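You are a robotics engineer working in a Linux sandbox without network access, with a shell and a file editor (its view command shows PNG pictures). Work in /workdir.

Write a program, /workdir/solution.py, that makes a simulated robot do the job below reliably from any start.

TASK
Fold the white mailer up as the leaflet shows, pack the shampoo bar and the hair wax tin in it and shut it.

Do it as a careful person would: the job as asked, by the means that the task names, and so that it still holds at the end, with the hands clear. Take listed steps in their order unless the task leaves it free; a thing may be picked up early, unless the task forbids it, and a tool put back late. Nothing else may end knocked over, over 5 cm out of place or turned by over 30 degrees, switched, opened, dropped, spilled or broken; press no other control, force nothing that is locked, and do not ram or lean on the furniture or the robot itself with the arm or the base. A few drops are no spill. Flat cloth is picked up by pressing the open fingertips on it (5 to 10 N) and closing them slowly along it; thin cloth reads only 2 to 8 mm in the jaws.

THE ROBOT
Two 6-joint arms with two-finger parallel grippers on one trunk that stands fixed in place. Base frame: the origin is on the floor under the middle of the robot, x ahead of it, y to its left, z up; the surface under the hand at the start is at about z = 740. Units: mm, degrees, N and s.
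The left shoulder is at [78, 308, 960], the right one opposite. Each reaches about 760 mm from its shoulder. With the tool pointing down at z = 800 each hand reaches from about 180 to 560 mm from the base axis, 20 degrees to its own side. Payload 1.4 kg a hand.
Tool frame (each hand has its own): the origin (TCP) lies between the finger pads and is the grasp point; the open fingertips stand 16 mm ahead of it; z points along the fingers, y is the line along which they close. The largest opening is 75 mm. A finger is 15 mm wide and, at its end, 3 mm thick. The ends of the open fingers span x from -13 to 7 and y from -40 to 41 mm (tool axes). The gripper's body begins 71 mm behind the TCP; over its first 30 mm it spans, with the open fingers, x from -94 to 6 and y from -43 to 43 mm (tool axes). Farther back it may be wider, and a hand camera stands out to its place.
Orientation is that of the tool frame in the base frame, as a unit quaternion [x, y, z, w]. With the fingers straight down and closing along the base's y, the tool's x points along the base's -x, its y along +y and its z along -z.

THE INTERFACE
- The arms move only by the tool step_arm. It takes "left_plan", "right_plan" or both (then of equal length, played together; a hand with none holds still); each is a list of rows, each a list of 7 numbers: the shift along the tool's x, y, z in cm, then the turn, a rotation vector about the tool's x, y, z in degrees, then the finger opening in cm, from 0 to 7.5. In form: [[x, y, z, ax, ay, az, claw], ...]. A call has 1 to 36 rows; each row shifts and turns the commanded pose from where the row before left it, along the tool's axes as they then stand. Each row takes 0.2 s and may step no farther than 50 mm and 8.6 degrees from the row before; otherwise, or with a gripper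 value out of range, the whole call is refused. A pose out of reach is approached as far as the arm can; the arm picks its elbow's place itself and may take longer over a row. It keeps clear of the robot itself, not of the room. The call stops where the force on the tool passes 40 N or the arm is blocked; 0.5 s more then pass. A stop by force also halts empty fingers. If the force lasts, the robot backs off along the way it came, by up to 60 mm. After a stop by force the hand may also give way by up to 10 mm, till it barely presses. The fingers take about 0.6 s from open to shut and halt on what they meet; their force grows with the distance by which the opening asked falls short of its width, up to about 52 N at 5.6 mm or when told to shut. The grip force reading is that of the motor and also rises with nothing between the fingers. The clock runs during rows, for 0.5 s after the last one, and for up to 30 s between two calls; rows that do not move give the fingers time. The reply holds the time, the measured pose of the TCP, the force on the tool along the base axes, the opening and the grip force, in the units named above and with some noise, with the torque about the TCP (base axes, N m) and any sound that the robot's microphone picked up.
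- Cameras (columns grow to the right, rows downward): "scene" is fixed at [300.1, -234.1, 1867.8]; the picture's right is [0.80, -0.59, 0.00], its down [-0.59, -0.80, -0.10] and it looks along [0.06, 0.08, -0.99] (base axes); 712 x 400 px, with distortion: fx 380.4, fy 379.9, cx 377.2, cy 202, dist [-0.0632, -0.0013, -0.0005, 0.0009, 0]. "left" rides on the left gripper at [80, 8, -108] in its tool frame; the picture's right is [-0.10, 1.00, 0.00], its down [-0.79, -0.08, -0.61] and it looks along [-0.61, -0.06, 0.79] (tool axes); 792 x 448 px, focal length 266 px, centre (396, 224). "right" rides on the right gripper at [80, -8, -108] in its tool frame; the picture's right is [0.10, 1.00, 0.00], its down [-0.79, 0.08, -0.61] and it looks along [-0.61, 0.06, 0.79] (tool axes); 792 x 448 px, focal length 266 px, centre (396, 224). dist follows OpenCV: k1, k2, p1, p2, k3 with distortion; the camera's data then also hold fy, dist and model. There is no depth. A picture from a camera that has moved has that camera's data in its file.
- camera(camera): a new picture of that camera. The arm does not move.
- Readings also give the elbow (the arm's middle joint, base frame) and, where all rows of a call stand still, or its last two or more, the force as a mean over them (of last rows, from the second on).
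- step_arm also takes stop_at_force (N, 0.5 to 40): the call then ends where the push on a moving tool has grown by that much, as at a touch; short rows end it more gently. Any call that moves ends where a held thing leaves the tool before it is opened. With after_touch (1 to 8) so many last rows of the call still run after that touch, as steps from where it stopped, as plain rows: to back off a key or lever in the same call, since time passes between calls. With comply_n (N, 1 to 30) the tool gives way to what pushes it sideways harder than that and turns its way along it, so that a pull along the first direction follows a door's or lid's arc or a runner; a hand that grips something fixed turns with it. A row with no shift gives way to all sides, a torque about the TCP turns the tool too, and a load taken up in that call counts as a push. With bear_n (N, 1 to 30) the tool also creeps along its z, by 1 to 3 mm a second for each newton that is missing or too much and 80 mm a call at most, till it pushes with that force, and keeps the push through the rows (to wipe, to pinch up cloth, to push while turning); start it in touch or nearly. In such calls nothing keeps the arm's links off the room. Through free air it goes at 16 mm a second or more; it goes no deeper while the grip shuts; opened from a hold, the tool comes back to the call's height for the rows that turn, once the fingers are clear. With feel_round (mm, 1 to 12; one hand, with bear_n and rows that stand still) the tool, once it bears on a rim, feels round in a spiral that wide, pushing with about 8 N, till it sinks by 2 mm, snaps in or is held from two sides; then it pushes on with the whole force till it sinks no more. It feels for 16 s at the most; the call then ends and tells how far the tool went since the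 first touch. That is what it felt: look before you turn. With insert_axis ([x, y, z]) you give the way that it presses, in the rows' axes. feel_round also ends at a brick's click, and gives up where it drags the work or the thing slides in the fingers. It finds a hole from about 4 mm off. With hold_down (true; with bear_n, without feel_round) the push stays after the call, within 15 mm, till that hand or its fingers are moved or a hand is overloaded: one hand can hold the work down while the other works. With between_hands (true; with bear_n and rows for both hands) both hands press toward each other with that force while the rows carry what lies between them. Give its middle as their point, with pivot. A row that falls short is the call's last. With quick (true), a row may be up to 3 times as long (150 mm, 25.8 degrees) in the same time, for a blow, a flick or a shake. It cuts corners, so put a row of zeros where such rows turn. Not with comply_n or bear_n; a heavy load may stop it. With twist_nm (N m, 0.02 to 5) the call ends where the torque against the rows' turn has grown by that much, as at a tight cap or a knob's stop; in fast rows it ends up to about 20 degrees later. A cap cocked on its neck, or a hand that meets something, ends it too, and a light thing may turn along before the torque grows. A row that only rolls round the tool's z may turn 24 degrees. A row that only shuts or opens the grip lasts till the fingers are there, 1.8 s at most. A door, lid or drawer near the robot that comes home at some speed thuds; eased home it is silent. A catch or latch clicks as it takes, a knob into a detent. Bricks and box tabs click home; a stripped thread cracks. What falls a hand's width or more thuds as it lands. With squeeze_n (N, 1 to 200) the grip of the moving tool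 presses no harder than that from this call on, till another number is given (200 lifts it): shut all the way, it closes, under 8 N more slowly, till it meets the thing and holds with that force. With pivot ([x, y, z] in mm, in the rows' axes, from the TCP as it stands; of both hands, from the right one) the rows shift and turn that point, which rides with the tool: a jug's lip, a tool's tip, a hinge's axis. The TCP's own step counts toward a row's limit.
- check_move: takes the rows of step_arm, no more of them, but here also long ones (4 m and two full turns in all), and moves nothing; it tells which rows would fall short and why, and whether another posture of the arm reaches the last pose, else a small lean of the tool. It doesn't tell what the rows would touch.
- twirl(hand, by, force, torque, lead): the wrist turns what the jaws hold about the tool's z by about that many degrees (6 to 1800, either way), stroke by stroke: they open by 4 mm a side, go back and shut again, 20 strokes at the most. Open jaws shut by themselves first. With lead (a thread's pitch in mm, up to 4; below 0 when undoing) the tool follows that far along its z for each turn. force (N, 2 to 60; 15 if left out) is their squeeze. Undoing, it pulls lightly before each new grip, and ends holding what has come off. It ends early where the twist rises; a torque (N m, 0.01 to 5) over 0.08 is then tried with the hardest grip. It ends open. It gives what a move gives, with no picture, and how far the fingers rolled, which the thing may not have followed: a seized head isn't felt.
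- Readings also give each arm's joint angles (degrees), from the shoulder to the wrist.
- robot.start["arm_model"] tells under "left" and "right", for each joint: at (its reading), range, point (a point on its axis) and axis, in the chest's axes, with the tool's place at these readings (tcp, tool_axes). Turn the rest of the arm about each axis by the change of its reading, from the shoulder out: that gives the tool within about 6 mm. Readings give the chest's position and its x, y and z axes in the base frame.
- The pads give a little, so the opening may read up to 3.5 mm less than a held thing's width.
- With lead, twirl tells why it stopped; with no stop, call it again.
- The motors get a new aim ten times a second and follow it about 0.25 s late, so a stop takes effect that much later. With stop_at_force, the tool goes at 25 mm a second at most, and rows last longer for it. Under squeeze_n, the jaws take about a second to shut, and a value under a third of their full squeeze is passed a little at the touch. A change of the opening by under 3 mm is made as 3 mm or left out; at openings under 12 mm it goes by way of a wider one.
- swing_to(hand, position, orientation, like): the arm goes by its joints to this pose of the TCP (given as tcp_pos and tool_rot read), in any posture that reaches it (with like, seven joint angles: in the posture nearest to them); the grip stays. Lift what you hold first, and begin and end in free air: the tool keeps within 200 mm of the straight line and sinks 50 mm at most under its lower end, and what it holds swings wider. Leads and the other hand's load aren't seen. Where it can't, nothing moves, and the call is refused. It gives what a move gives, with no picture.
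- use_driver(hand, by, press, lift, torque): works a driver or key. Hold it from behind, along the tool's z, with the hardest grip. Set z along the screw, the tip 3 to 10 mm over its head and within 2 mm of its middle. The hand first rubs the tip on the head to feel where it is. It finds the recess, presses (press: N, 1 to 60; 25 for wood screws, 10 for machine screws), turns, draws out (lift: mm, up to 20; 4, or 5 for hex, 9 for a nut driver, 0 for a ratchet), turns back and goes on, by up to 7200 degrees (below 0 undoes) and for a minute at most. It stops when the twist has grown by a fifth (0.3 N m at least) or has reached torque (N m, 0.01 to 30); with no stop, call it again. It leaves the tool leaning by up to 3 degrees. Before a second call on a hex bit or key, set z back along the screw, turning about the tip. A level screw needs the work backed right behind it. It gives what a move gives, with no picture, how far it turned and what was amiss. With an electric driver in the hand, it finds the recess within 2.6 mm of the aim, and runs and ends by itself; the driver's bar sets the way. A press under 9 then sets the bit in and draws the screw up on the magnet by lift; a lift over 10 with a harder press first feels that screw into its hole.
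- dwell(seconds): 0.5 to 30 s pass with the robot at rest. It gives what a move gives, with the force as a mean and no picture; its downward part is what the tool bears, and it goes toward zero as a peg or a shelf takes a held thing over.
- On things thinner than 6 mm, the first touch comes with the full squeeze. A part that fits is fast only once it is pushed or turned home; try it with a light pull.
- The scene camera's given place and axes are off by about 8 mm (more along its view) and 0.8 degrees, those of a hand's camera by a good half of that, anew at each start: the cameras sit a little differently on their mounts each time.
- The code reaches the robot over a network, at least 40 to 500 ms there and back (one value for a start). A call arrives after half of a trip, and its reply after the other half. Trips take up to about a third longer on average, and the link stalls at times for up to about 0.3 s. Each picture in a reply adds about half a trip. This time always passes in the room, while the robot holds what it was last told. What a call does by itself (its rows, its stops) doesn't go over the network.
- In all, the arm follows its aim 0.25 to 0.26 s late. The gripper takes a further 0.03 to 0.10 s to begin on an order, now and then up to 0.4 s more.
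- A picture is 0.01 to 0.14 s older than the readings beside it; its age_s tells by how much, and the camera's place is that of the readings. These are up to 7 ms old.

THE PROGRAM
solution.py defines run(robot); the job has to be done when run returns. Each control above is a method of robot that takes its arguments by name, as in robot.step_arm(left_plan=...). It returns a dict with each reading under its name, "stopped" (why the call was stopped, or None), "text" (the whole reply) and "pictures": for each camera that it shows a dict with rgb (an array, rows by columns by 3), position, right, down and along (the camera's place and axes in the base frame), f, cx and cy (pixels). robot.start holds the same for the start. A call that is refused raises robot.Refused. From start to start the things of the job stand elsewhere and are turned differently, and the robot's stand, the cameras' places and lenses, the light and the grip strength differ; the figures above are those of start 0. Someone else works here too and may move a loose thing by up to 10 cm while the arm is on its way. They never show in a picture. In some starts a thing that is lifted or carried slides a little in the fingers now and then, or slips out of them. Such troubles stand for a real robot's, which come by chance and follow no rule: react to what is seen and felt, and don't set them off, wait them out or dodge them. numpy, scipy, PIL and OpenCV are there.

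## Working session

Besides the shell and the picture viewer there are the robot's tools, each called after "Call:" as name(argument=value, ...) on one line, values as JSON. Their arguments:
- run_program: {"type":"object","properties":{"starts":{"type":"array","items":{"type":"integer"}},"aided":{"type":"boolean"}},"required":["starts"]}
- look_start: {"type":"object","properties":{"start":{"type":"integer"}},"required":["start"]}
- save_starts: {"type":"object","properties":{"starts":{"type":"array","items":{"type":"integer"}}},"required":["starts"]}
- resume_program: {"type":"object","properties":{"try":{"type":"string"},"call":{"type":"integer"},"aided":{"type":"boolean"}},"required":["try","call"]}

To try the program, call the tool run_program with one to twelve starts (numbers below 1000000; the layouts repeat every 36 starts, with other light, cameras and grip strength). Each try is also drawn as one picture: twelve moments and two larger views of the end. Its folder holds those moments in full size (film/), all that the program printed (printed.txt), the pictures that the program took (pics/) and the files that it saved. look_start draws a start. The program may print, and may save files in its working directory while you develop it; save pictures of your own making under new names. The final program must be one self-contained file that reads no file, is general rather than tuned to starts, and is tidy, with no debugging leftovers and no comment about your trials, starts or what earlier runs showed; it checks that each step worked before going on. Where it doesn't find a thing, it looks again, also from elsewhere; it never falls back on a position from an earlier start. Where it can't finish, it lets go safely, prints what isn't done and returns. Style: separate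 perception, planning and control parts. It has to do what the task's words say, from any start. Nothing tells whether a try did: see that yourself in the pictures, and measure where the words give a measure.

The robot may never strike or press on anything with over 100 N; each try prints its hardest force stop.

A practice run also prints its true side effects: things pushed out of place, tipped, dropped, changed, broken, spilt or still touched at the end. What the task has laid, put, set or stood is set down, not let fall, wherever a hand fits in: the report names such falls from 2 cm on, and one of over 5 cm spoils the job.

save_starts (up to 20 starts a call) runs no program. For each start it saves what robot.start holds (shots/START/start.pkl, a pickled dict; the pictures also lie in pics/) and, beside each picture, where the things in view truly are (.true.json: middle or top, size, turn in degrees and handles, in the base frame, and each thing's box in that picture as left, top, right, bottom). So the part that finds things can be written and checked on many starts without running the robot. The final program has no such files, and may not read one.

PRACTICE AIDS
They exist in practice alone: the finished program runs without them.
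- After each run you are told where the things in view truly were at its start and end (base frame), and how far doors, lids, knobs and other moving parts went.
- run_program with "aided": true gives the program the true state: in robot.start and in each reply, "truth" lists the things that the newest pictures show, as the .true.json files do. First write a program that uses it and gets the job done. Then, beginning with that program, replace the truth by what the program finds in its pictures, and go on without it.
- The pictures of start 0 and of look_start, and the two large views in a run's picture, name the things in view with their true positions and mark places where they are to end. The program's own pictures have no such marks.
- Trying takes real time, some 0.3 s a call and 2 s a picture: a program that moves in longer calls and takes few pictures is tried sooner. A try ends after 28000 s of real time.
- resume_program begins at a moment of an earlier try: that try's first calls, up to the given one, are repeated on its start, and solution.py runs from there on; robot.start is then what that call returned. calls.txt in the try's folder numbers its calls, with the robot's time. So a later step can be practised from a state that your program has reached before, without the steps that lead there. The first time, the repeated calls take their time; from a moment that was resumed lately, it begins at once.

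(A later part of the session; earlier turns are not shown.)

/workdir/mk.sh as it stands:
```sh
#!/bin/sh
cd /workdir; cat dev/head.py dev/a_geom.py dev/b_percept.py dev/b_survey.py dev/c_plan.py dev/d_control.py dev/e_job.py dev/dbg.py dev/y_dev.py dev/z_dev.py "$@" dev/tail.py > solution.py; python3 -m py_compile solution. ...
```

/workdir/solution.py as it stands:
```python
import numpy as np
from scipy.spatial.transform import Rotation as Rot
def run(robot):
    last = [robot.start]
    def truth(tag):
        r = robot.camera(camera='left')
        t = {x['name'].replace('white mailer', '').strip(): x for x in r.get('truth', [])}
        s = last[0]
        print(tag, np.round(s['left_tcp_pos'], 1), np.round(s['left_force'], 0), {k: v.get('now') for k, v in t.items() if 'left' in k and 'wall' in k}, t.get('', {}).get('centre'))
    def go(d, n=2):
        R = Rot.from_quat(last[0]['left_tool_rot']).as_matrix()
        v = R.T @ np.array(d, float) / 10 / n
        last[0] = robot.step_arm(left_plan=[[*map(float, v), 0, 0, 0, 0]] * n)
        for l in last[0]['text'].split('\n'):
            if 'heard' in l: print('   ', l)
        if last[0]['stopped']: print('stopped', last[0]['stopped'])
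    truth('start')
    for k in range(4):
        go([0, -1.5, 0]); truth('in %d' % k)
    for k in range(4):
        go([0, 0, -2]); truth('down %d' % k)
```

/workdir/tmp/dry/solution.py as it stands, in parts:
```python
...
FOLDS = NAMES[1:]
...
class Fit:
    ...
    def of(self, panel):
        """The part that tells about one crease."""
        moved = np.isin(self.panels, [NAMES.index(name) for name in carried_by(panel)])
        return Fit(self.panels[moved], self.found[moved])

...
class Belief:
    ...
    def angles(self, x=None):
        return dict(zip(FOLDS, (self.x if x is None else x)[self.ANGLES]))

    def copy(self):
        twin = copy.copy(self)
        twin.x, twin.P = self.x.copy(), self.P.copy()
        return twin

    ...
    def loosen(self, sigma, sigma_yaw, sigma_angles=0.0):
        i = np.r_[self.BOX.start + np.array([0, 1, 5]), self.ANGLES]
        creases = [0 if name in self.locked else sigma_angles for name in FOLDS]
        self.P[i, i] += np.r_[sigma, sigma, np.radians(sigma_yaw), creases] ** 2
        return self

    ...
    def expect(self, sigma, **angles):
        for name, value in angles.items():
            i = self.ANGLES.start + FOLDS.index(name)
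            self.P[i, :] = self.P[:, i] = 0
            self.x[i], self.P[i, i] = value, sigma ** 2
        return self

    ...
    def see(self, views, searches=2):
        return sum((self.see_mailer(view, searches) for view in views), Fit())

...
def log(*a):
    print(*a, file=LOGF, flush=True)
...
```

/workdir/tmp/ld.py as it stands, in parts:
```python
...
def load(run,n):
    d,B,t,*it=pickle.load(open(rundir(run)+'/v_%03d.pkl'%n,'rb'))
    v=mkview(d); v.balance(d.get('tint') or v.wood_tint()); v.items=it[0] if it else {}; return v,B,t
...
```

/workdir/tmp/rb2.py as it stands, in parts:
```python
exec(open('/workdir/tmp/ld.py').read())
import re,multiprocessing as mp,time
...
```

```bash
cd /workdir && grep -n "TIP =\|'top\|'inner\|'outer" dev/a_geom.py | head; for f in $(ls runs/0[789]*_start*/log.txt runs/100*/log.txt 2>/dev/null | tail -16); do echo "-- $f"; grep "press_wall\|heard\|draw_down\|top[LR]=[789]" $f | grep -v "^  G.*approach" | cut -c1-150 | grep "press_wall\|heard" | head -12; done 2>/dev/null | head -90
```

```text
17:TIP = np.array([3.0, 0.0, 16.0])
145:        'outer': ('floor', 83.2, [(83.2, -53), (144.3, -53), (144.3, 53), (83.2, 53)]),
146:        'top': ('outer', 144.3, [(144.3, -49), (151.1, -49), (151.1, 49), (144.3, 49)]),
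147:        'inner': ('top', 151.1, [(151.1, -49), (209.8, -46), (209.8, 46), (151.1, 49)]),
178:    return [name + side[0].upper() for name in ('outer', 'top', 'inner', 'backear', 'frontear')]
-- runs/089_start161/log.txt
   ** 253 heard: click
257 t480 press_wall:1947 l[-79 8 71] d[0 -0 -1] F[-3 -2 1] w0 | 
  G 258-258 press_wall:1947 l 0.90/157 0.2s B[415 -9 -90] err[0.5 -4.8 -0.1] topL=90/81 innerL=90/99 | 
259 t482 press_wall:1947 l[-79 8 73] d[0 0 1] F[-0 -3 1] w0 | 
260 t485 press_wall:1948 l[-83 -1 55] d[-3 -9 -9] F[-0 0 22] w0 | topL=94 innerL=85
   ** 347 heard: click
350 t684 press_wall:1947 r[80 7 70] d[1 -1 -2] F[1 -3 2] w0 | 
  G 351-351 press_wall:1947 r 0.82/129 0.1s B[411 1 -91] err[2.1 -0.6 0.1] topR=90/81 innerR=90/99 innerL=90/85 topL=90/94 | 
352 t686 press_wall:1947 r[79 9 72] d[-0 1 -0] F[0 2 -0] w0 | 
353 t690 press_wall:1948 r[86 -0 56] d[6 -8 -8] F[3 -2 22] w0 | topR=94 innerR=85
500 t951 press_wall:1947 r[78 7 73] d[-2 -1 1] F[1 -3 -1] w7 | 
  G 501-501 press_wall:1947 r 0.87/184 0.1s B[409 0 -90] err[-0.8 -0.8 -0.2] topR=90/94 innerR=90/85 topL=90/94 | 
-- runs/093_start192/log.txt
   ** 277 heard: click
280 t475 press_wall:1947 l[-80 8 71] d[-1 -0 -1] F[-2 -2 2] w0 | 
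  G 281-281 press_wall:1947 l 0.91/158 0.1s B[417 -13 -90] err[0.8 -4.6 0.2] topL=90/81 innerL=90/98 | 
282 t476 press_wall:1947 l[-79 7 71] d[0 -1 -1] F[-1 -2 -1] w0 | 
283 t480 press_wall:1948 l[-83 -2 53] d[-3 -10 -11] F[-1 0 26] w0 | topL=94 innerL=85
   ** 367 heard: click
370 t666 press_wall:1947 r[81 7 71] d[2 -1 -1] F[1 -2 1] w0 | 
  G 371-371 press_wall:1947 r 0.80/129 0.1s B[411 -1 -90] err[0.4 -1.7 0.4] topR=90/83 innerR=90/97 innerL=90/85 topL=90/94 | 
372 t667 press_wall:1947 r[79 8 71] d[-0 0 -1] F[-0 1 0] w0 | 
373 t671 press_wall:1948 r[85 -3 53] d[5 -11 -11] F[3 -2 25] w0 | topR=94 innerR=85
520 t908 press_wall:1947 r[79 10 73] d[-0 2 1] F[1 -2 2] w0 | 
  G 521-521 press_wall:1947 r 0.85/177 0.1s B[417 -3 -91] err[-0.2 -1.4 -0.2] topR=90/94 innerR=90/85 topL=90/94 innerL=90/85 | 
-- runs/093_start193/log.txt
   ** 242 heard: click
245 t471 press_wall:1947 l[-80 7 71] d[-0 -1 -1] F[-1 -2 0] w0 | 
  G 246-246 press_wall:1947 l 0.91/151 0.1s B[414 -5 -90] err[-3.2 -10.2 -0.2] topL=90/81 innerL=90/98 | 
247 t472 press_wall:1947 l[-78 7 73] d[1 -1 1] F[-1 -2 1] w0 | 
248 t474 press_wall:1947 l[-79 9 73] d[0 1 1] F[1 -1 1] w0 | 
249 t478 press_wall:1948 l[-82 -5 53] d[-2 -13 -11] F[-0 -0 24] w0 | topL=94 innerL=85
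   ** 339 heard: click
342 t693 press_wall:1947 r[79 6 71] d[-0 -2 -1] F[2 -2 1] w0 | 
  G 343-343 press_wall:1947 r 0.82/137 0.1s B[409 6 -90] err[-2.5 -4.6 -0.3] topR=90/82 innerR=90/97 innerL=90/85 topL=90/94 | 
344 t695 press_wall:1947 r[78 10 74] d[-1 2 2] F[-0 1 1] w0 | 
345 t696 press_wall:1947 r[81 8 71] d[1 0 -1] F[-2 4 -0] w0 | 
346 t701 press_wall:1948 r[86 -2 54] d[6 -10 -10] F[-0 -0 26] w0 | topR=94 innerR=85
-- runs/093_start194/log.txt
298 t579 press_wall:1947 l[-81 9 71] d[-2 1 -1] F[-1 -4 1] w0 | 
  G 299-300 press_wall:1947 l 0.74/294 3.8s B[405 2 -87] err[-6.9 -2.4 -0.4] innerL=90/71 topL=90/40 outerL=90/52 beL=90/79 | 
301 t585 press_wall:1947 l[-78 8 73] d[1 -0 1] F[1 2 -1] w0 | 
302 t589 press_wall:1948 l[-85 -5 50] d[-6 -13 -14] F[-2 -1 24] w0 | innerL=76
354 t704 press_wall:1947 l[-79 9 72] d[0 1 0] F[1 2 -2] w0 | beL=79
  G 355-356 press_wall:1947 l FAILED 4.2s B[404 4 -89] err[-2.1 -1.4 -2.8] innerL=90/72 topL=90/40 beL=90/79 outerL=90/52 back=90/80 | 
408 t833 press_wall:1947 l[-75 12 72] d[4 4 0] F[1 1 0] w0 | beL=78
  G 409-409 press_wall:1947 l 0.57/179 0.1s B[397 8 -84] err[-4.5 0.2 -0.0] innerL=90/74 topL=90/36 beL=90/78 outerL=90/52 | 
410 t835 press_wall:1947 l[-79 7 71] d[1 -1 -1] F[2 2 -1] w0 | 
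412 t839 press_wall:1948 l[-87 -3 55] d[-7 -11 -9] F[-1 1 20] w0 | innerL=80 topL=38 outerL=48
-- runs/093_start195/log.txt
   ** 289 heard: click
292 t595 press_wall:1947 l[-80 8 72] d[-1 -0 -0] F[-2 -3 1] w0 | 
  G 293-293 press_wall:1947 l 0.87/143 0.1s B[414 -3 -90] err[-13.5 -5.0 0.1] topL=90/82 innerL=90/98 | 
294 t596 press_wall:1947 l[-79 8 72] d[0 0 -0] F[-1 -1 0] w0 | 
295 t601 press_wall:1948 l[-81 -5 51] d[-2 -13 -13] F[1 2 24] w0 | topL=94 innerL=86
   ** 380 heard: click
383 t806 press_wall:1947 r[82 7 70] d[2 -1 -2] F[2 -1 2] w0 | 
  G 384-384 press_wall:1947 r 0.85/128 0.1s B[411 6 -90] err[-11.0 -1.4 0.1] topR=90/81 innerR=90/98 innerL=90/85 topL=90/94 | 
385 t808 press_wall:1947 r[79 7 70] d[-0 -1 -2] F[2 -3 0] w0 | 
386 t809 press_wall:1947 r[78 10 74] d[-2 2 2] F[-1 1 -1] w0 | 
387 t810 press_wall:1947 r[79 8 73] d[-1 0 1] F[-1 1 1] w0 | 
388 t811 press_wall:1947 r[79 7 71] d[-0 -1 -1] F[-0 0 2] w0 | 
-- runs/094_start192/log.txt
520 t908 press_wall:1943 r[80 10 72] d[1 2 0] F[2 -6 3] w0 | box[417 -2 741 -91 0] bar[417 -36 753 1 0] tin[417 32 752 127 0] topR=94 wingR=87 outerR=
  G 521-521 press_wall:1943 r 0.87/178 0.2s B[417 -4 -91] err[0.5 -2.2 -0.2] topR=90/94 innerR=90/85 topL=90/94 | 
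522 t909 press_wall:1943 r[78 9 73] d[-1 1 1] F[0 -0 1] w0 | 
523 t910 press_wall:1943 r[80 8 72] d[0 0 0] F[0 -0 0] w0 | 
524 t914 press_wall:1944 r[85 -3 55] d[6 -11 -9] F[2 -1 23] w0 | 
-- runs/095_start193/log.txt
499 t981 press_wall:1943 r[80 10 72] d[0 2 0] F[2 -7 2] w4 | box[416 8 741 -89 0] bar[417 -25 753 -179 0] tin[412 42 752 155 0] topR=94 wingR=87 outer
  G 500-500 press_wall:1943 r 0.88/171 0.1s B[411 2 -89] err[-4.6 -6.1 0.2] topR=90/94 innerR=90/85 topL=90/94 | 
501 t982 press_wall:1943 r[80 9 72] d[0 1 -0] F[-1 2 -2] w0 | 
502 t986 press_wall:1944 r[84 -3 56] d[5 -11 -8] F[2 -1 25] w0 | 
-- runs/096_start195/log.txt
539 t1101 press_wall:1943 r[78 10 71] d[-2 2 -1] F[-1 4 -1] w9 | box[424 5 741 -90 0] bar[425 -28 753 1 0] tin[415 38 752 -78 0] topR=94 wingR=89 oute
  G 540-540 press_wall:1943 r 0.82/182 0.1s B[412 3 -90] err[-11.7 -2.0 0.2] topR=90/94 innerR=90/85 topL=90/94 | 
541 t1102 press_wall:1943 r[80 7 69] d[1 -1 -3] F[-2 4 -2] w0 | 
542 t1104 press_wall:1943 r[80 9 73] d[1 1 1] F[0 -1 3] w0 | 
543 t1105 press_wall:1943 r[80 8 72] d[1 0 0] F[0 -2 1] w0 | 
544 t1109 press_wall:1944 r[83 -3 55] d[3 -11 -9] F[0 -1 22] w0 | 
-- runs/097_start166/log.txt
-- runs/097_start193/log.txt
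-- runs/097_start194/log.txt
-- runs/099_start203/log.txt
   ** 283 heard: click
286 t488 press_wall:1943 l[-108 5 65] d[-28 -3 -7] F[-1 -2 0] w0 | box[406 12 745 -88 2]
  G 287-287 press_wall:1943 l 0.48/163 0.1s B[413 -7 -90] err[7.3 -19.3 -2.1] topL=90/80 innerL=90/99 | 
288 t489 press_wall:1943 l[-108 5 65] d[-28 -3 -7] F[-2 -3 0] w0 | 
289 t490 press_wall:1943 l[-106 7 67] d[-26 -1 -5] F[-1 -0 2] w0 | 
```

```bash
cd /workdir && sed -n 95,458p dev/b_percept.py
```

```text
EDGE_AT, EDGE_OUT, EDGE_PANEL, EDGE_ACROSS = edge_samples()
MOVES_WITH = np.array([[m in carried_by(f) for f in FOLDS] for m in NAMES])


def first_panel(poses, eye, points, skip):
    """For rays from the eye through the points: where each first meets a panel (1 at the point), else inf."""
    nearest = np.full(len(points), np.inf)
    for i, name in enumerate(NAMES):
        back = inv(poses[i])
        e, d = apply(back, eye), (points - eye) @ back[:3, :3].T
        t = (np.copysign(CARD / 2, e[2]) - e[2]) / np.where(np.abs(d[:, 2]) < 1e-9, 1e-9, d[:, 2])
        hit = (t > 0) & (skip != i) & inside(PANELS[name][3], e[:2] + t[:, None] * d[:, :2])
        nearest = np.where(hit, np.minimum(nearest, t), nearest)
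    return nearest


class Outline:
    """The mailer's edges as a camera should see them."""

    def __init__(self, view, camera, box, angles, hidden):
        local = panel_poses(angles)
        self.poses = poses = np.array([box @ local[n] for n in NAMES])
        eye = camera[:3, 3]
        R, t = poses[EDGE_PANEL, :3, :3], poses[EDGE_PANEL, :3, 3]
        height = ((eye - poses[:, :3, 3]) * poses[:, :3, 2]).sum(1)
        face = np.sign(height)
        normal = R[:, :, 2] * face[EDGE_PANEL, None]
        world = np.einsum('nij,nj->ni', R, EDGE_AT) + t + normal * CARD / 2
        out = np.einsum('nij,nj->ni', R, EDGE_OUT)
        ray = world - eye
        distance = np.linalg.norm(ray, axis=1)
        ray /= distance[:, None]
        to_camera = inv(camera)
        seen_at = apply(to_camera, world)
        uv = view.pixels(seen_at)
        tangent = view.pixels(apply(to_camera, world + 0.5 * np.cross(normal, out))) - uv
        n = tangent[:, ::-1] * [1, -1] / (np.linalg.norm(tangent, axis=1, keepdims=True) + 1e-9)
        spread = ((view.pixels(apply(to_camera, world + 0.5 * out)) - uv) * n).sum(1) * 2
        n *= np.sign(spread)[:, None]
        cut = EDGE_ACROSS < 0
        keep = (seen_at[:, 2] > 25) & view.within(uv) & (np.abs(spread) > 0.12) & ((normal * ray).sum(1) < -0.15)
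        keep &= cut | (face[EDGE_ACROSS] != face[EDGE_PANEL])
        keep &= view.sample(hidden, uv) > distance
        k = np.nonzero(keep)[0]
        own = EDGE_PANEL[k]
        lean = (3.0 / np.abs(spread[k]))[:, None] * out[k]
        free = first_panel(poses, eye, world[k] - np.minimum(1, 3 / np.linalg.norm(lean, axis=1))[:, None] * lean, own)
        beyond = first_panel(poses, eye, world[k] + 1.5 * lean, own)
        seen = free > 1 - 2.0 / distance[k]
        core = cut[k] & (-(out[k] * ray[k]).sum(1) * CARD * view.f[0] / distance[k] > 1.2)
        clear = np.isinf(beyond)
        level = np.abs(beyond - 1) * distance[k] < 2.0
        use = seen & (clear | ((beyond > 1) & ~level))
        k = k[use]
        self.index, self.panel = k, EDGE_PANEL[k]
        self.world, self.local, self.uv, self.n = world[k], seen_at[k], uv[k], n[k]
        self.core, self.facing = core[use], normal[k, 2]

    def evidence(self, view, reach):
        """Offsets across the edges (px), and how much each looks like the border of white card."""
        s = np.arange(-reach - 3, reach + 3.1, 0.5)
        line = self.uv[:, None] + s[None, :, None] * self.n[:, None]
        shade, cool = view.sample(view.shade, line), view.sample(view.cool, line)
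        darker, warmer = (c[:, 4:-8] - c[:, 8:-4] for c in (shade, cool))
        within = [(c[:, :-12] + c[:, 2:-10]) / 2 for c in (shade, cool)]
        white = np.interp(self.facing, [-0.4, 0.2], [0.0, 0.17])[:, None]
        card = ramp(within[0], -1.25, -0.95) * ramp(within[1], white - 0.09, white) * ramp(within[1], 0.55, 0.42)
        darker = np.where(darker > 0, darker, np.where(self.core[:, None], 0, 0.6 * darker))
        return s[6:-6], card * np.hypot(darker, 1.3 * np.maximum(warmer, 0)) * view.within(line[:, 6:-6], 1)

    def peaks(self, view, reach):
        """As evidence, but only where it is strongest along the line, and from 0 to 1."""
        s, strength = self.evidence(view, reach)
        peak = np.zeros(strength.shape, bool)
        peak[:, 1:-1] = (strength[:, 1:-1] >= strength[:, :-2]) & (strength[:, 1:-1] > strength[:, 2:])
        return s, strength, peak * ramp(strength, 0.035, 0.2)

    def match(self, view, reach):
        """For each edge point: the offset of the edge in the picture (px), and whether there is one."""
        s, strength, peaks = self.peaks(view, reach)
        score = peaks * np.exp(-0.5 * (s / (0.7 * reach)) ** 2)
        i, k = np.arange(len(score)), np.clip(score.argmax(1), 1, len(s) - 2)
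        a, b, c = strength[i, k - 1], strength[i, k], strength[i, k + 1]
        return s[k] + 0.5 * np.clip(0.5 * (a - c) / np.minimum(a - 2 * b + c, -1e-6), -1, 1), peaks[i, k] > 0.1

    def search(self, view, moves, directions, now):
        """The deviation, in units of its spread, that puts most edge points on edges; 'moves' turns it into px."""
        spread = np.linalg.norm(moves, axis=1)
        s, _, peaks = self.peaks(view, int(np.clip(3 * np.percentile(spread, 97), 6, 60)))
        rows, best = np.arange(len(peaks)), now
        for blur in [b for b in (12, 6, 3) if b < 1.5 * np.median(spread)] + [1.5]:
            gain = cv2.GaussianBlur(cv2.dilate(np.sqrt(peaks).astype(np.float32), np.ones((1, int(blur) * 2 + 1))), (0, 1), blur)
            gain[:, [0, -1]] = 0
            for u in [*directions, *directions]:
                along = moves @ u
                n = int(min(7 * np.abs(along).max() / blur, 60))
                tried = best + np.linspace(-3.5, 3.5, 2 * n + 1)[:, None] * u * (n > 0)
                k = np.clip(np.round(2 * ((tried - now) @ moves.T - s[0])), 0, len(s) - 1).astype(int)
                best = tried[(gain[rows, k].sum(1) - 0.5 * (tried ** 2).sum(1)).argmax()]
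        return best


class Fit:
    """For each edge point that should be in view: its panel, and whether it was found."""

    def __init__(self, panels=(), found=()):
        self.panels, self.found = np.array(panels, int), np.array(found, bool)

    def __add__(self, other):
        return Fit(np.r_[self.panels, other.panels], np.r_[self.found, other.found])

    def of(self, panel):
        """The part that tells about one crease."""
        moved = np.isin(self.panels, [NAMES.index(name) for name in carried_by(panel)])
        return Fit(self.panels[moved], self.found[moved])

    def score(self):
        return self.found.sum() - 1.3 * (~self.found).sum()

    def confirms(self, share):
        return len(self.found) >= 10 and self.found.mean() >= share

    def denies(self, share, points=10):
        return len(self.found) >= points and self.found.mean() < share


class Belief:
    """Joint estimate of the arms' and cameras' errors, the mailer's pose and its crease angles."""
    ARM = np.r_[np.radians([0.5, 0.5, 0.7, 2.5, 2.0, 3.0] + [0.4] * 6 + [0.7] * 4), 8, 8, 3,
                np.radians([0.45] * 3), 3, 3, 6]
    SCENE = np.r_[np.radians([0.8] * 3), 8, 8, 16]
    WANDER = np.r_[np.radians([0.04] * 3 + [0.1] * 3), 0.3, 0.3, 0.3]
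    JITTER = np.r_[np.radians([0.15] * 3), 0.6, 0.6, 0.6]
    PART = {'left': slice(0, 25), 'right': slice(25, 50), 'scene': slice(50, 56)}
    BOX, ANGLES = slice(56, 62), slice(62, 62 + len(FOLDS))
    TIP_CORNER = np.array([6.0, 0.8, 15.0])
    locked = ()

    def __init__(self, chains):
        self.chains = chains
        box = np.r_[1, 1, 0.5, 0.001, 0.001, 0.01]
        self.P = np.diag(np.r_[self.ARM, self.ARM, self.SCENE, box, [0.1] * len(FOLDS)] ** 2)
        self.x = np.zeros(len(self.P))
        self.x[self.BOX][2] = TABLE + CARD / 2

    def tool(self, hand, pose, q, x=None):
        """Where a hand truly is when it reads this pose and these joint angles."""
        e, chain = (self.x if x is None else x)[self.PART[hand]], self.chains[hand]
        T, points, axes = chain.links(q)
        dq = e[:6] + e[6:12] * (q - np.radians([0, 45, 90, 45, 90, 0]))
        dq[1:5] += e[12:16] * np.cross(axes, T[:3, 3] - points)[1:5, 2] / 300
        return hom(t=e[16:19]) @ chain.forward(q + dq) @ inv(T) @ pose

    def reading_for(self, hand, goal, q):
        """The pose that a hand has to read to be truly at the goal, its joint angles, and the shortfall."""
        pose = goal
        for _ in range(3):
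            q, short = self.chains[hand].solve(pose, q)
            pose = inv(self.tool(hand, np.eye(4), q)) @ goal
        q, short = self.chains[hand].solve(pose, q)
        return pose, q, short

    def mount(self, name, x):
        e = x[self.PART[name]][-6:]
        return hom(rotv(e[:3]), e[3:])

    def camera(self, view, x=None):
        x = self.x if x is None else x
        if view.name == 'scene':
            return view.nominal @ self.mount('scene', x)
        reading = view.readings[view.name]
        return self.tool(view.name, reading.pose, reading.q, x) @ camera_mount(view.name) @ self.mount(view.name, x)

    def box(self, x=None):
        b = (self.x if x is None else x)[self.BOX]
        return hom(rotv([b[3], b[4], 0]) @ rotv([0, 0, b[5]]), b[:3])

    def angles(self, x=None):
        return dict(zip(FOLDS, (self.x if x is None else x)[self.ANGLES]))

    def copy(self):
        twin = copy.copy(self)
        twin.x, twin.P = self.x.copy(), self.P.copy()
        return twin

    def frame(self):
        """The mailer's frame, with z counted from the table."""
        x, y, _, _, _, yaw = self.x[self.BOX]
        return level_pose(x, y, np.degrees(yaw))

    def loosen(self, sigma, sigma_yaw, sigma_angles=0.0):
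        i = np.r_[self.BOX.start + np.array([0, 1, 5]), self.ANGLES]
        creases = [0 if name in self.locked else sigma_angles for name in FOLDS]
        self.P[i, i] += np.r_[sigma, sigma, np.radians(sigma_yaw), creases] ** 2
        return self

    def move_box(self, pose, sigma, sigma_yaw):
        self.x[self.BOX.start + np.array([0, 1, 5])] = pose[0, 3], pose[1, 3], np.radians(yaw_of(pose))
        return self.loosen(sigma, sigma_yaw)

    def expect(self, sigma, **angles):
        for name, value in angles.items():
            i = self.ANGLES.start + FOLDS.index(name)
            self.P[i, :] = self.P[:, i] = 0
            self.x[i], self.P[i, i] = value, sigma ** 2
        return self

    def lock(self, *names):
        """Takes these creases to stay at a right angle from now on."""
        self.locked += names
        self.expect(0.3, **dict.fromkeys(names, 89.7))

    def wander(self, hand):
        """Allows for an arm's errors not being quite the same in each posture."""
        i = self.PART[hand].start + np.r_[0:6, 16:19]
        self.P[i, i] += self.WANDER ** 2

    def correct(self, J, residual, sigma):
        gain = self.P @ J.T @ np.linalg.inv(J @ self.P @ J.T + sigma ** 2 * np.eye(len(J)))
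        self.x = self.x + gain @ residual
        self.P = self.P - gain @ J @ self.P
        self.P = (self.P + self.P.T) / 2

    def derivative(self, function, part):
        """Numeric derivative of a function of the state, for one part of the state."""
        at = function(self.x)
        J = np.zeros((len(at), len(self.x)))
        for i in range(part.start, part.stop):
            x = self.x.copy()
            x[i] += 1e-4
            J[:, i] = (function(x) - at) / 1e-4
        return at, J

    def see_fingertips(self, views):
        """Ties a hand's camera to its open fingertips, which alone stay dark in pictures from several places."""
        view, hand = views[-1], views[-1].name
        brightest = np.max([v.rgb.max(2) for v in views], 0)
        tips = np.array([(self.TIP_CORNER + [0, view.readings[hand].opening / 2, 0]) * [1, s, 1] for s in (-1, 1)])

        def project(x, points=tips):
            return view.pixels(apply(inv(camera_mount(hand) @ self.mount(hand, x)), points)).ravel()

        ends, roots = project(self.x).reshape(2, 2), project(self.x, tips - [0, 0, 16]).reshape(2, 2)
        found = [find_fingertip(brightest, e, unit(e - r)) for e, r in zip(ends, roots)]
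        if all(pixel is not None for pixel in found):
            at, J = self.derivative(project, self.PART[hand])
            self.correct(J, np.concatenate(found) - at, 0.3)

    def robot_depth(self, view, camera):
        """For each pixel the distance of the nearest piece of a hand or forearm, with some room round it."""
        depth = np.full(view.shade.shape, 1e6, np.float32)
        pieces = []
        for hand, reading in view.readings.items():
            T = inv(camera) @ self.tool(hand, reading.pose, reading.q)
            hulls = hand_hulls(hand, reading.opening)
            pieces += [apply(T, h) for h in (hulls[:-2] if hand == view.name else hulls)]
            if hand != view.name:
                joints = apply(inv(camera), self.chains[hand].links(reading.q)[1])
                ball = 45 * np.array([[1, 0, 0], [0, 1, 0], [0.7, 0.7, 0], [0.7, -0.7, 0]])
                ball = np.vstack([ball, -ball])
                pieces += [np.vstack([a + ball, b + ball]) for a, b in zip(joints[1:], joints[2:])]
        for piece in sorted(pieces, key=lambda p: -np.linalg.norm(p, axis=1).min()):
            ahead = piece[piece[:, 2] > 15]
            if len(ahead) > 2:
                hull = cv2.convexHull(np.clip(view.pixels(ahead), -5e3, 5e3).astype(np.int32))
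                cv2.fillConvexPoly(depth, hull, float(np.linalg.norm(piece, axis=1).min()))
        return cv2.erode(depth, np.ones((9, 9), np.uint8))

    def edge_jacobians(self, view, camera, edges, x):
        """How the edge points move across their edges with the camera's pose and with the mailer's state."""
        g = np.stack([((view.pixels(edges.local + 0.1 * d) - edges.uv) * edges.n).sum(1) * 10 for d in np.eye(3)], 1)
        by_camera = -np.hstack([np.cross(edges.local, g), g])
        g = g @ camera[:3, :3].T
        by_state = np.zeros((len(g), len(x)))
        by_state[:, self.BOX] = np.hstack([g, np.cross(edges.world - x[self.BOX][:3], g)])
        for j, name in enumerate(FOLDS):
            _, point, out, _ = PANELS[name]
            T = edges.poses[j + 1]
            swing = np.cross(T[:3, :3] @ [out[1], -out[0], 0], edges.world - apply(T, [*point, 0]))
            by_state[:, self.ANGLES.start + j] = np.radians((swing * g).sum(1)) * MOVES_WITH[edges.panel, j]
        return by_camera, by_state

    def see_mailer(self, view, searches=2):
        """Fits the mailer's edges in a picture, and learns from that if enough of them are found."""
        n = len(self.x)
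        base = self.camera(view)

        def shift(x):
            D = inv(base) @ self.camera(view, x)
            return np.r_[logr(D[:3, :3]), D[:3, 3]]

        link = self.derivative(shift, self.PART[view.name])[1]
        root = np.diag(np.r_[np.zeros(n), self.JITTER])
        root[:n, :n] = np.linalg.cholesky(self.P)
        loose = np.vstack([root[self.ANGLES], root[self.BOX][[0, 1, 5]]])
        deviation = np.zeros(n + 6)
        for reach in [0] * searches + [4, 3, 3]:
            z = np.r_[self.x, np.zeros(6)] + root @ deviation
            camera = self.camera(view, z[:n]) @ hom(rotv(z[n:n + 3]), z[n + 3:])
            edges = Outline(view, camera, self.box(z[:n]), self.angles(z[:n]), self.robot_depth(view, camera))
            if len(edges.index) < 12:
                return Fit()
            by_camera, by_state = self.edge_jacobians(view, camera, edges, z[:n])
            moves = np.hstack([by_state + by_camera @ link, by_camera]) @ root
            if not reach:
                directions = [*np.linalg.svd(moves, full_matrices=False)[2][:10], *map(unit, loose)]
                deviation = edges.search(view, moves, directions, deviation)
                continue
            offset, found = edges.match(view, reach)
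            step = np.zeros(n + 6)
            for scale in (2.0, 1.4, 1.0, 0.8, 0.7):
                w = found / (1 + ((offset - moves @ step) / scale) ** 2) ** 2
                information = np.eye(n + 6) + (moves * w[:, None]).T @ moves
                step = np.linalg.solve(information, (moves * w[:, None]).T @ offset - deviation)
            deviation = deviation + step
        fit = Fit(edges.panel, found & (np.abs(offset - moves @ step) < 1.5))
        if fit.confirms(0.55):
            self.x = self.x + (root @ deviation)[:n]
            self.P = (root @ np.linalg.solve(information, root.T))[:n, :n]
            self.P = (self.P + self.P.T) / 2
        return fit

    def see(self, views, searches=2):
        return sum((self.see_mailer(view, searches) for view in views), Fit())

    def take_best(self, views, guesses, enough=2.0):
        """Becomes the guess that fits the views best, or the first that fits well enough."""
        best = None
        for guess in guesses:
            fit = guess.see(views, 3)
            if best is None or fit.score() > best.score():
                best, self.x, self.P = fit, guess.x, guess.P
            if best.confirms(enough):
                break
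        return best

    def rebend(self, views, prior, fit, panels):
        """Searches anew for each of these creases that the fit denies; the prior takes on the angles found.
        An angle at which the panel would hardly show does not count."""
        for panel in panels:
            if fit.of(panel).denies(0.55):
                for angle in range(0, 131, 16):
                    guess = prior.copy().expect(7, **{panel: angle})
                    other = guess.see(views, 3)
                    if other.score() > fit.score() and len(other.of(panel).found) > 16:
                        fit, self.x, self.P = other, guess.x, guess.P
                prior.expect(4, **{panel: self.angles()[panel]})
        return fit

    def find_again(self, views, priors):
        """Searches for a mailer that has moved, and then for the creases that have changed with that."""
        fit = self.take_best(views, (guess for prior in priors for guess in prior.elsewhere()), 0.8)
        if fit.confirms(0.5) and not fit.confirms(0.8):
            loose = [name for name in FOLDS if name not in self.locked]
            fit = self.rebend(views, self.copy().loosen(3, 1.5), fit, loose)
        return fit

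    def elsewhere(self):
        """Guesses for a mailer that is not where it was thought to be, the nearest first."""
        yield self.copy().loosen(10, 4, 3)
        for yaw in (0, 25, -25):
            for x, y in [(0, 0)] + arc(0, 0, 70, 0, 300, 6):
                yield self.copy().move_box(self.frame() @ hom(turn(UP, yaw), [x, y, 0]), 25, 8).loosen(0, 0, 2)
```

```bash
cd /workdir && cat tmp/ld.py; sed -n 128,215p dev/a_geom.py; ls runs/0*/v_*.pkl | cut -d/ -f2 | uniq -c | awk '$1>150{printf "%s ", $2}'
```

```text
import sys,pickle,glob; sys.path.insert(0,'/workdir/tmp/dry')
from solution import *
def rundir(run):
    return glob.glob('/workdir/runs/%s*'%run)[0]
def mkview(d):
    v=View.__new__(View); v.__dict__.update(d); v.rgb=v.rgb.astype('float32')+0.5
    red, green, blue = np.log(v.rgb + 4).transpose(2, 0, 1)
    v.shade, v.cool, v.green = (green + blue) / 2, blue - red, green - (red + blue) / 2
    return v
def load(run,n):
    d,B,t,*it=pickle.load(open(rundir(run)+'/v_%03d.pkl'%n,'rb'))
    v=mkview(d); v.balance(d.get('tint') or v.wood_tint()); v.items=it[0] if it else {}; return v,B,t
def after(run,n):
    fs=sorted(glob.glob(rundir(run)+'/g_*.pkl'),key=lambda f:int(f.split('_')[-1][:-4]))
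    return next(pickle.load(open(f,'rb')) for f in fs if int(f.split('_')[-1][:-4])>=n)
def views(run):
    return sorted(int(f.split('_')[-1][:-4]) for f in glob.glob(rundir(run)+'/v_*.pkl'))
def arc(cx, cy, r, first, last, n=5):
    return [(cx + r * np.cos(a), cy + r * np.sin(a)) for a in np.radians(np.linspace(first, last, n))]


def panel_table():
    """name -> (parent, a point of its crease, direction away from the crease, outline), on the flat blank."""
    tuck = [(67.5, 212)] + arc(50.5, 248.7, 17, 0, 90)
    ear = [(80, 54.8), (124, 54.8), (127.3, 58), (127.3, 95.3), (103, 108.7), (80, 110.5)]
    table = {
        'floor': (None, (0, 0), (0, 1), [(83.2, -51.5), (83.2, 51.5), (-83.2, 51.5), (-83.2, -51.5)]),
        'front': ('floor', (0, -51.5), (0, -1),
                  [(-80, -51.5), (-80, -112)] + arc(0, -112, 9.5, 180, 0) + [(80, -112), (80, -51.5)]),
        'back': ('floor', (0, 51.5), (0, 1), [(80, 51.5), (80, 112.5), (-80, 112.5), (-80, 51.5)]),
        'lid': ('back', (0, 112.5), (0, 1), [(72.1, 112.5), (72.1, 212), (-72.1, 212), (-72.1, 112.5)]),
        'tuck': ('lid', (0, 212), (0, 1), tuck + mirror(tuck)),
    }
    sides = {
        'outer': ('floor', 83.2, [(83.2, -53), (144.3, -53), (144.3, 53), (83.2, 53)]),
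        'top': ('outer', 144.3, [(144.3, -49), (151.1, -49), (151.1, 49), (144.3, 49)]),
        'inner': ('top', 151.1, [(151.1, -49), (209.8, -46), (209.8, 46), (151.1, 49)]),
        'backear': ('back', 80, ear),
        'frontear': ('front', 80, [(x, -y) for x, y in ear][::-1]),
        'wing': ('lid', 72.1, [(72.1, 114.5), (85, 117.8), (97, 124.5), (110, 137.5), (123.5, 156),
                               (123.5, 187.5), (72.1, 204)]),
    }
    for tag, s in (('R', 1), ('L', -1)):
        for name, (parent, x, outline) in sides.items():
            table[name + tag] = (parent + tag if parent in sides else parent, (s * x, 0), (s, 0),
                                 outline if s > 0 else mirror(outline))
    return table


PANELS = panel_table()
NAMES = list(PANELS)
FOLDS = NAMES[1:]


def panel_poses(angles):
    """Pose of each panel in the mailer's frame, for crease angles in degrees."""
    poses = {'floor': np.eye(4)}
    for name in FOLDS:
        parent, point, out, _ = PANELS[name]
        R = turn((out[1], -out[0], 0), angles.get(name, 0))
        c = np.array([*point, 0.0])
        poses[name] = poses[parent] @ hom(R, c - R @ c)
    return poses


def side_wall(side):
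    """The panels that make up the left or the right wall."""
    return [name + side[0].upper() for name in ('outer', 'top', 'inner', 'backear', 'frontear')]


def carried_by(name):
    """The panel and all that hang on it."""
    return [name] + [m for child in FOLDS if PANELS[child][0] == name for m in carried_by(child)]


# ---------------------------------------------------------------- the arms

def slab(x0, x1, y0, y1, z):
    return [(x, y, z) for x in (x0, x1) for y in (y0, y1)]


def hand_hulls(hand, opening):
    """Corners of convex pieces that make up a hand, in its tool frame."""
    cuts = [slab(-1, 7, 0, 1.6, 16), slab(-21, 7, 0, 6, -10), slab(-40, 7, 0, 16, -32),
            slab(-62, 7, 0, 23, -47), slab(-90, 7, 0, 23, -53), slab(-90, 7, 0, 23, -70)]
    hulls = [(np.array(a + b) + [0, opening / 2, 0]) * [1, s, 1] for s in (1, -1) for a, b in zip(cuts, cuts[1:])]
    hulls.append(np.array(slab(-94, 7, -43, 43, -62) + slab(-94, 7, -43, 43, -95)))
    hulls.append(np.array([(x, y, z) for x, y in arc(-44, 0, 33, 0, 315, 8) for z in (-95, -200)]))
    y = 8 if hand == 'left' else -8
    hulls.append(np.array(slab(-15, 80, y - 7, y + 7, -112) + slab(-15, 80, y - 7, y + 7, -128)))
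    hulls.append(np.array(slab(72, 104, y - 15, y + 15, -102) + slab(72, 104, y - 15, y + 15, -134)))
    return [h.astype(float) for h in hulls]


def camera_mount(hand):
    s = 1 if hand == 'left' else -1
    return hom(frame([-0.6092, -0.0596 * s, 0.7908], [-0.0974 * s, 0.9952, 0]), [79.8, 7.8 * s, -108.2])


class Chain:
    """Kinematics of one arm; angles in radians, without the joint that does not move."""
    MOVING = [0, 1, 3, 4, 5, 6]
    STRETCHED = np.radians(22)

    def __init__(self, start, hand):
077_start0 077_start1 077_start13 077_start26 077_start29 077_start5 081_start10 081_start25 081_start27 081_start3 081_start31 081_start8 085_start115 085_start119 085_start122 085_start127 085_start129 085_start130 085_start131 085_start132 086_start115 086_start122 086_start136 086_start138 086_start141 086_start142 086_start143 088_start140 088_start141 088_start145 088_start146 088_start147 088_start148 088_start149 088_start150 089_start140 089_start151 089_start152 089_start153 089_start154 089_start155 089_start156 089_start157 089_start158 089_start159 089_start160 089_start161 093_start192 093_start193 093_start195 
```

```bash
cd /workdir && ./mk.sh && cp solution.py tmp/dry/solution.py && cat > tmp/seat.py <<'EOF'
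exec(open('/workdir/tmp/ld.py').read())
import re,os
from multiprocessing import Pool
jobs=[]
for f in sorted(glob.glob('/workdir/runs/08[5689]_*/log.txt')+glob.glob('/workdir/runs/093_*/log.txt')):
    run=f.split('/')[-2]
    for m in re.finditer(r'G (\d+)-\1 press_wall:\d+ ([lr]) ',open(f).read()):
        if os.path.exists(f'/workdir/runs/{run}/v_{int(m[1]):03d}.pkl'): jobs.append((run,int(m[1]),m[2].upper()))
def one(j):
    run,n,t=j
    v,B,(box,ang)=load(run,n)
    if 'top'+t not in ang or ang.get('outer'+t,90)<85: return None
    out=[]
    for top0 in (81,94):
        G=B.copy().loosen(1.5,0.75,0.5)
        G.expect(0.7,**{'outer'+t:90,'top'+t:top0,'inner'+t:179.5-top0})
        i,k=G.ANGLES.start+FOLDS.index('top'+t),G.ANGLES.start+FOLDS.index('inner'+t)
        G.P[i,i]+=100;G.P[k,k]+=100;G.P[i,k]-=100;G.P[k,i]-=100
        fit=G.see([v]); out+= [G.angles()['top'+t],np.sqrt(G.P[i,i]),len(fit.of('top'+t).found),fit.of('top'+t).found.sum()]
    return run,n,t,ang['top'+t],out
with Pool(4) as p: R=[r for r in p.map(one,jobs) if r]
for t in 'LR':
  for lo,hi in ((70,86),(86,99)):
    A=np.array([r[4] for r in R if r[2]==t and lo<r[3]<=hi])
    if len(A): print(t,lo,len(A),'\n',np.sort(A[:,0]).round(0),'\n',np.sort(A[:,4]).round(0),A.mean(0))
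EOF
OMP_NUM_THREADS=1 python3 tmp/seat.py
```

```text
L 70 40 
 [78. 79. 80. 80. 80. 80. 81. 81. 81. 81. 81. 81. 81. 81. 82. 82. 82. 82. 83. 83. 83. 83. 83. 83. 83. 83. 83. 83. 83. 84. 84. 84. 84. 85. 85. 85. 86. 86. 86. 90.] 
 [85. 86. 87. 87. 87. 87. 88. 88. 88. 88. 88. 88. 88. 88. 89. 89. 89. 89. 89. 89. 89. 89. 89. 89. 90. 90. 90. 90. 90. 90. 91. 91. 91. 91. 91. 91. 92. 92. 92. 94.] [82.6  7.2 14.4 11.8 89.2  6.1 14.3 11.8]
R 70 42 
 [78. 79. 79. 79. 79. 80. 80. 81. 81. 81. 81. 81. 81. 82. 82. 82. 82. 82. 82. 82. 82. 82. 83. 83. 84. 84. 84. 84. 84. 84. 84. 85. 85. 85. 85. 85. 85. 85. 85. 86. 87. 92.] 
 [84. 86. 86. 87. 87. 87. 87. 87. 88. 88. 88. 88. 88. 89. 89. 89. 89. 89. 89. 89. 89. 89. 89. 89. 89. 89. 90. 90. 90. 90. 90. 90. 90. 90. 91. 91. 91. 92. 92. 92. 95. 95.] [82.8  7.2 14.1 12.  89.3  5.9 14.1 12.1]
R 86 34 
 [ 86.  88.  89.  89.  90.  91.  91.  92.  92.  92.  92.  92.  93.  94.  94.  95.  95.  95.  95.  95.  95.  96.  96.  96.  96.  96.  96.  97.  97.  97.  98.  98.  99. 101.] 
 [ 91.  95.  95.  95.  96.  96.  96.  96.  96.  96.  97.  97.  97.  97.  98.  98.  98.  98.  99.  99.  99.  99.  99.  99. 100. 100. 100. 100. 100. 101. 101. 101. 101. 103.] [94.   5.  16.3 13.8 98.1  4.4 16.4 13.9]
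```

```bash
cd /workdir && cat > tmp/held.py <<'EOF'
import glob,cv2,numpy as np,re,sys,json
tiles=[]
for d in sorted(glob.glob('/workdir/runs/%s_start*'%sys.argv[1])):
    fs=sorted(glob.glob(d+'/pics/*.png'),key=lambda f:int(f.split('/')[-1].split('_')[0]))
    nm=[f.split('_')[-1][:-4] for f in fs]; no=[int(f.split('/')[-1].split('_')[0]) for f in fs]
    for i in range(2,len(fs)):
        if nm[i-2]=='scene' and {nm[i-1],nm[i]}=={'left','right'} and no[i]-no[i-2]==2:
            j=json.load(open(fs[i][:-4]+'.json'))
            if j['position'][2]<830 and 130<abs(j['position'][1])<260:
                im=cv2.imread(fs[i])[::-1,::-1][170:370,290:510].copy()
                g=im.astype(int); 
                if ((g[...,1]-g[...,2]>40)&(g[...,1]-g[...,0]>40)).sum()>1500:
                    cv2.putText(im,'%s %d'%(d[-3:],no[i]),(2,14),0,0.5,(0,0,255),1); tiles.append(im)
while len(tiles)%6: tiles.append(tiles[0]*0)
cv2.imwrite('/workdir/tmp/a.png',np.vstack([np.hstack(tiles[i:i+6]) for i in range(0,len(tiles),6)]))
EOF
python3 tmp/held.py 101; grep -h " S .*\(fetch\|pack\):" runs/08[5689]*/log.txt runs/093*/log.txt | grep " bar " | awk '{$1="";print}' | sed 's/:[0-9]*//' | head -50
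```

```text
 365 fetch bar l [397 187 1] true [405 187 770 0 0]
 375 pack bar slr [404 -27 358] true [416 -28 753 -1 0]
 362 fetch bar l [396 187 0] true [412 185 772 0 0]
 371 pack bar slr [401 -27 0] true [421 -30 753 -1 0]
 361 fetch bar l [402 178 -1] true [411 176 771 -1 0]
 371 pack bar slr [405 -32 357] true [417 -37 753 -1 0]
 352 fetch bar l [399 177 181] true [399 181 770 180 0]
 361 pack bar slr [406 -37 179] true [407 -34 753 179 0]
 353 fetch bar l [397 175 1] true [393 174 772 0 0]
 362 pack bar slr [403 -38 -1] true [405 -40 753 0 0]
 436 fetch bar l [407 176 -6] true [411 170 770 -3 1]
 446 pack bar slr [400 -40 -6] true [405 -48 753 -5 0]
 370 fetch bar l [405 182 177] true [398 189 772 180 0]
 379 pack bar slr [413 -32 183] true [411 -26 753 180 0]
 351 fetch bar l [393 184 179] true [402 178 769 -179 0]
 360 pack bar slr [404 -32 182] true [411 -39 753 -180 0]
 422 fetch bar l [392 186 5] true [398 186 772 1 1]
 432 pack bar slr [399 -30 358] true [411 -29 753 0 0]
 348 fetch bar l [403 186 0] true [408 183 773 -1 0]
 357 pack bar slr [402 -26 -1] true [416 -30 753 -1 0]
 370 fetch bar l [401 185 3] true [407 182 773 -1 0]
 379 pack bar slr [402 -28 -3] true [414 -29 753 -2 0]
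 360 fetch bar l [403 180 177] true [406 185 771 -180 0]
 370 pack bar slr [411 -28 180] true [419 -27 753 180 0]
 355 fetch bar l [401 186 180] true [411 193 771 180 0]
 365 pack bar slr [408 -25 180] true [421 -21 753 179 0]
 391 fetch bar l [400 180 175] true [400 178 772 179 0]
 400 pack bar slr [404 -32 179] true [407 -36 753 178 0]
 359 fetch bar l [395 181 180] true [395 184 769 179 0]
 368 pack bar slr [408 -36 181] true [406 -32 753 179 0]
 343 fetch bar l [398 183 0] true [400 184 770 1 0]
 352 pack bar slr [403 -30 -1] true [410 -30 753 1 0]
 373 fetch bar l [383 179 177] true [387 175 769 -179 1]
 382 pack bar slr [391 -36 177] true [400 -42 753 175 0]
 378 fetch bar l [396 185 180] true [411 192 770 -180 0]
 388 pack bar slr [405 -27 182] true [422 -23 753 -179 0]
 445 fetch bar l [386 216 3] true [388 215 772 -2 0]
 455 pack bar slr [384 2 -3] true [392 1 753 -2 0]
 470 fetch bar l [402 254 -0] true [397 249 772 -1 0]
 480 pack bar slr [403 42 360] true [402 36 753 -1 0]
 393 fetch bar l [396 179 178] true [400 185 772 -179 0]
 402 pack bar slr [401 -33 180] true [413 -29 753 180 0]
 397 fetch bar l [403 183 1] true [397 178 775 0 0]
 406 pack bar slr [402 -29 0] true [406 -33 753 1 0]
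 393 fetch bar l [402 181 177] true [417 180 771 179 0]
 402 pack bar slr [405 -31 180] true [423 -33 753 178 0]
 386 fetch bar l [400 183 178] true [405 189 770 180 0]
 395 pack bar slr [407 -30 181] true [415 -25 753 179 0]
 373 fetch bar l [387 176 171] true [390 176 770 -179 1]
 382 pack bar slr [400 -33 181] true [411 -38 753 180 0]
```

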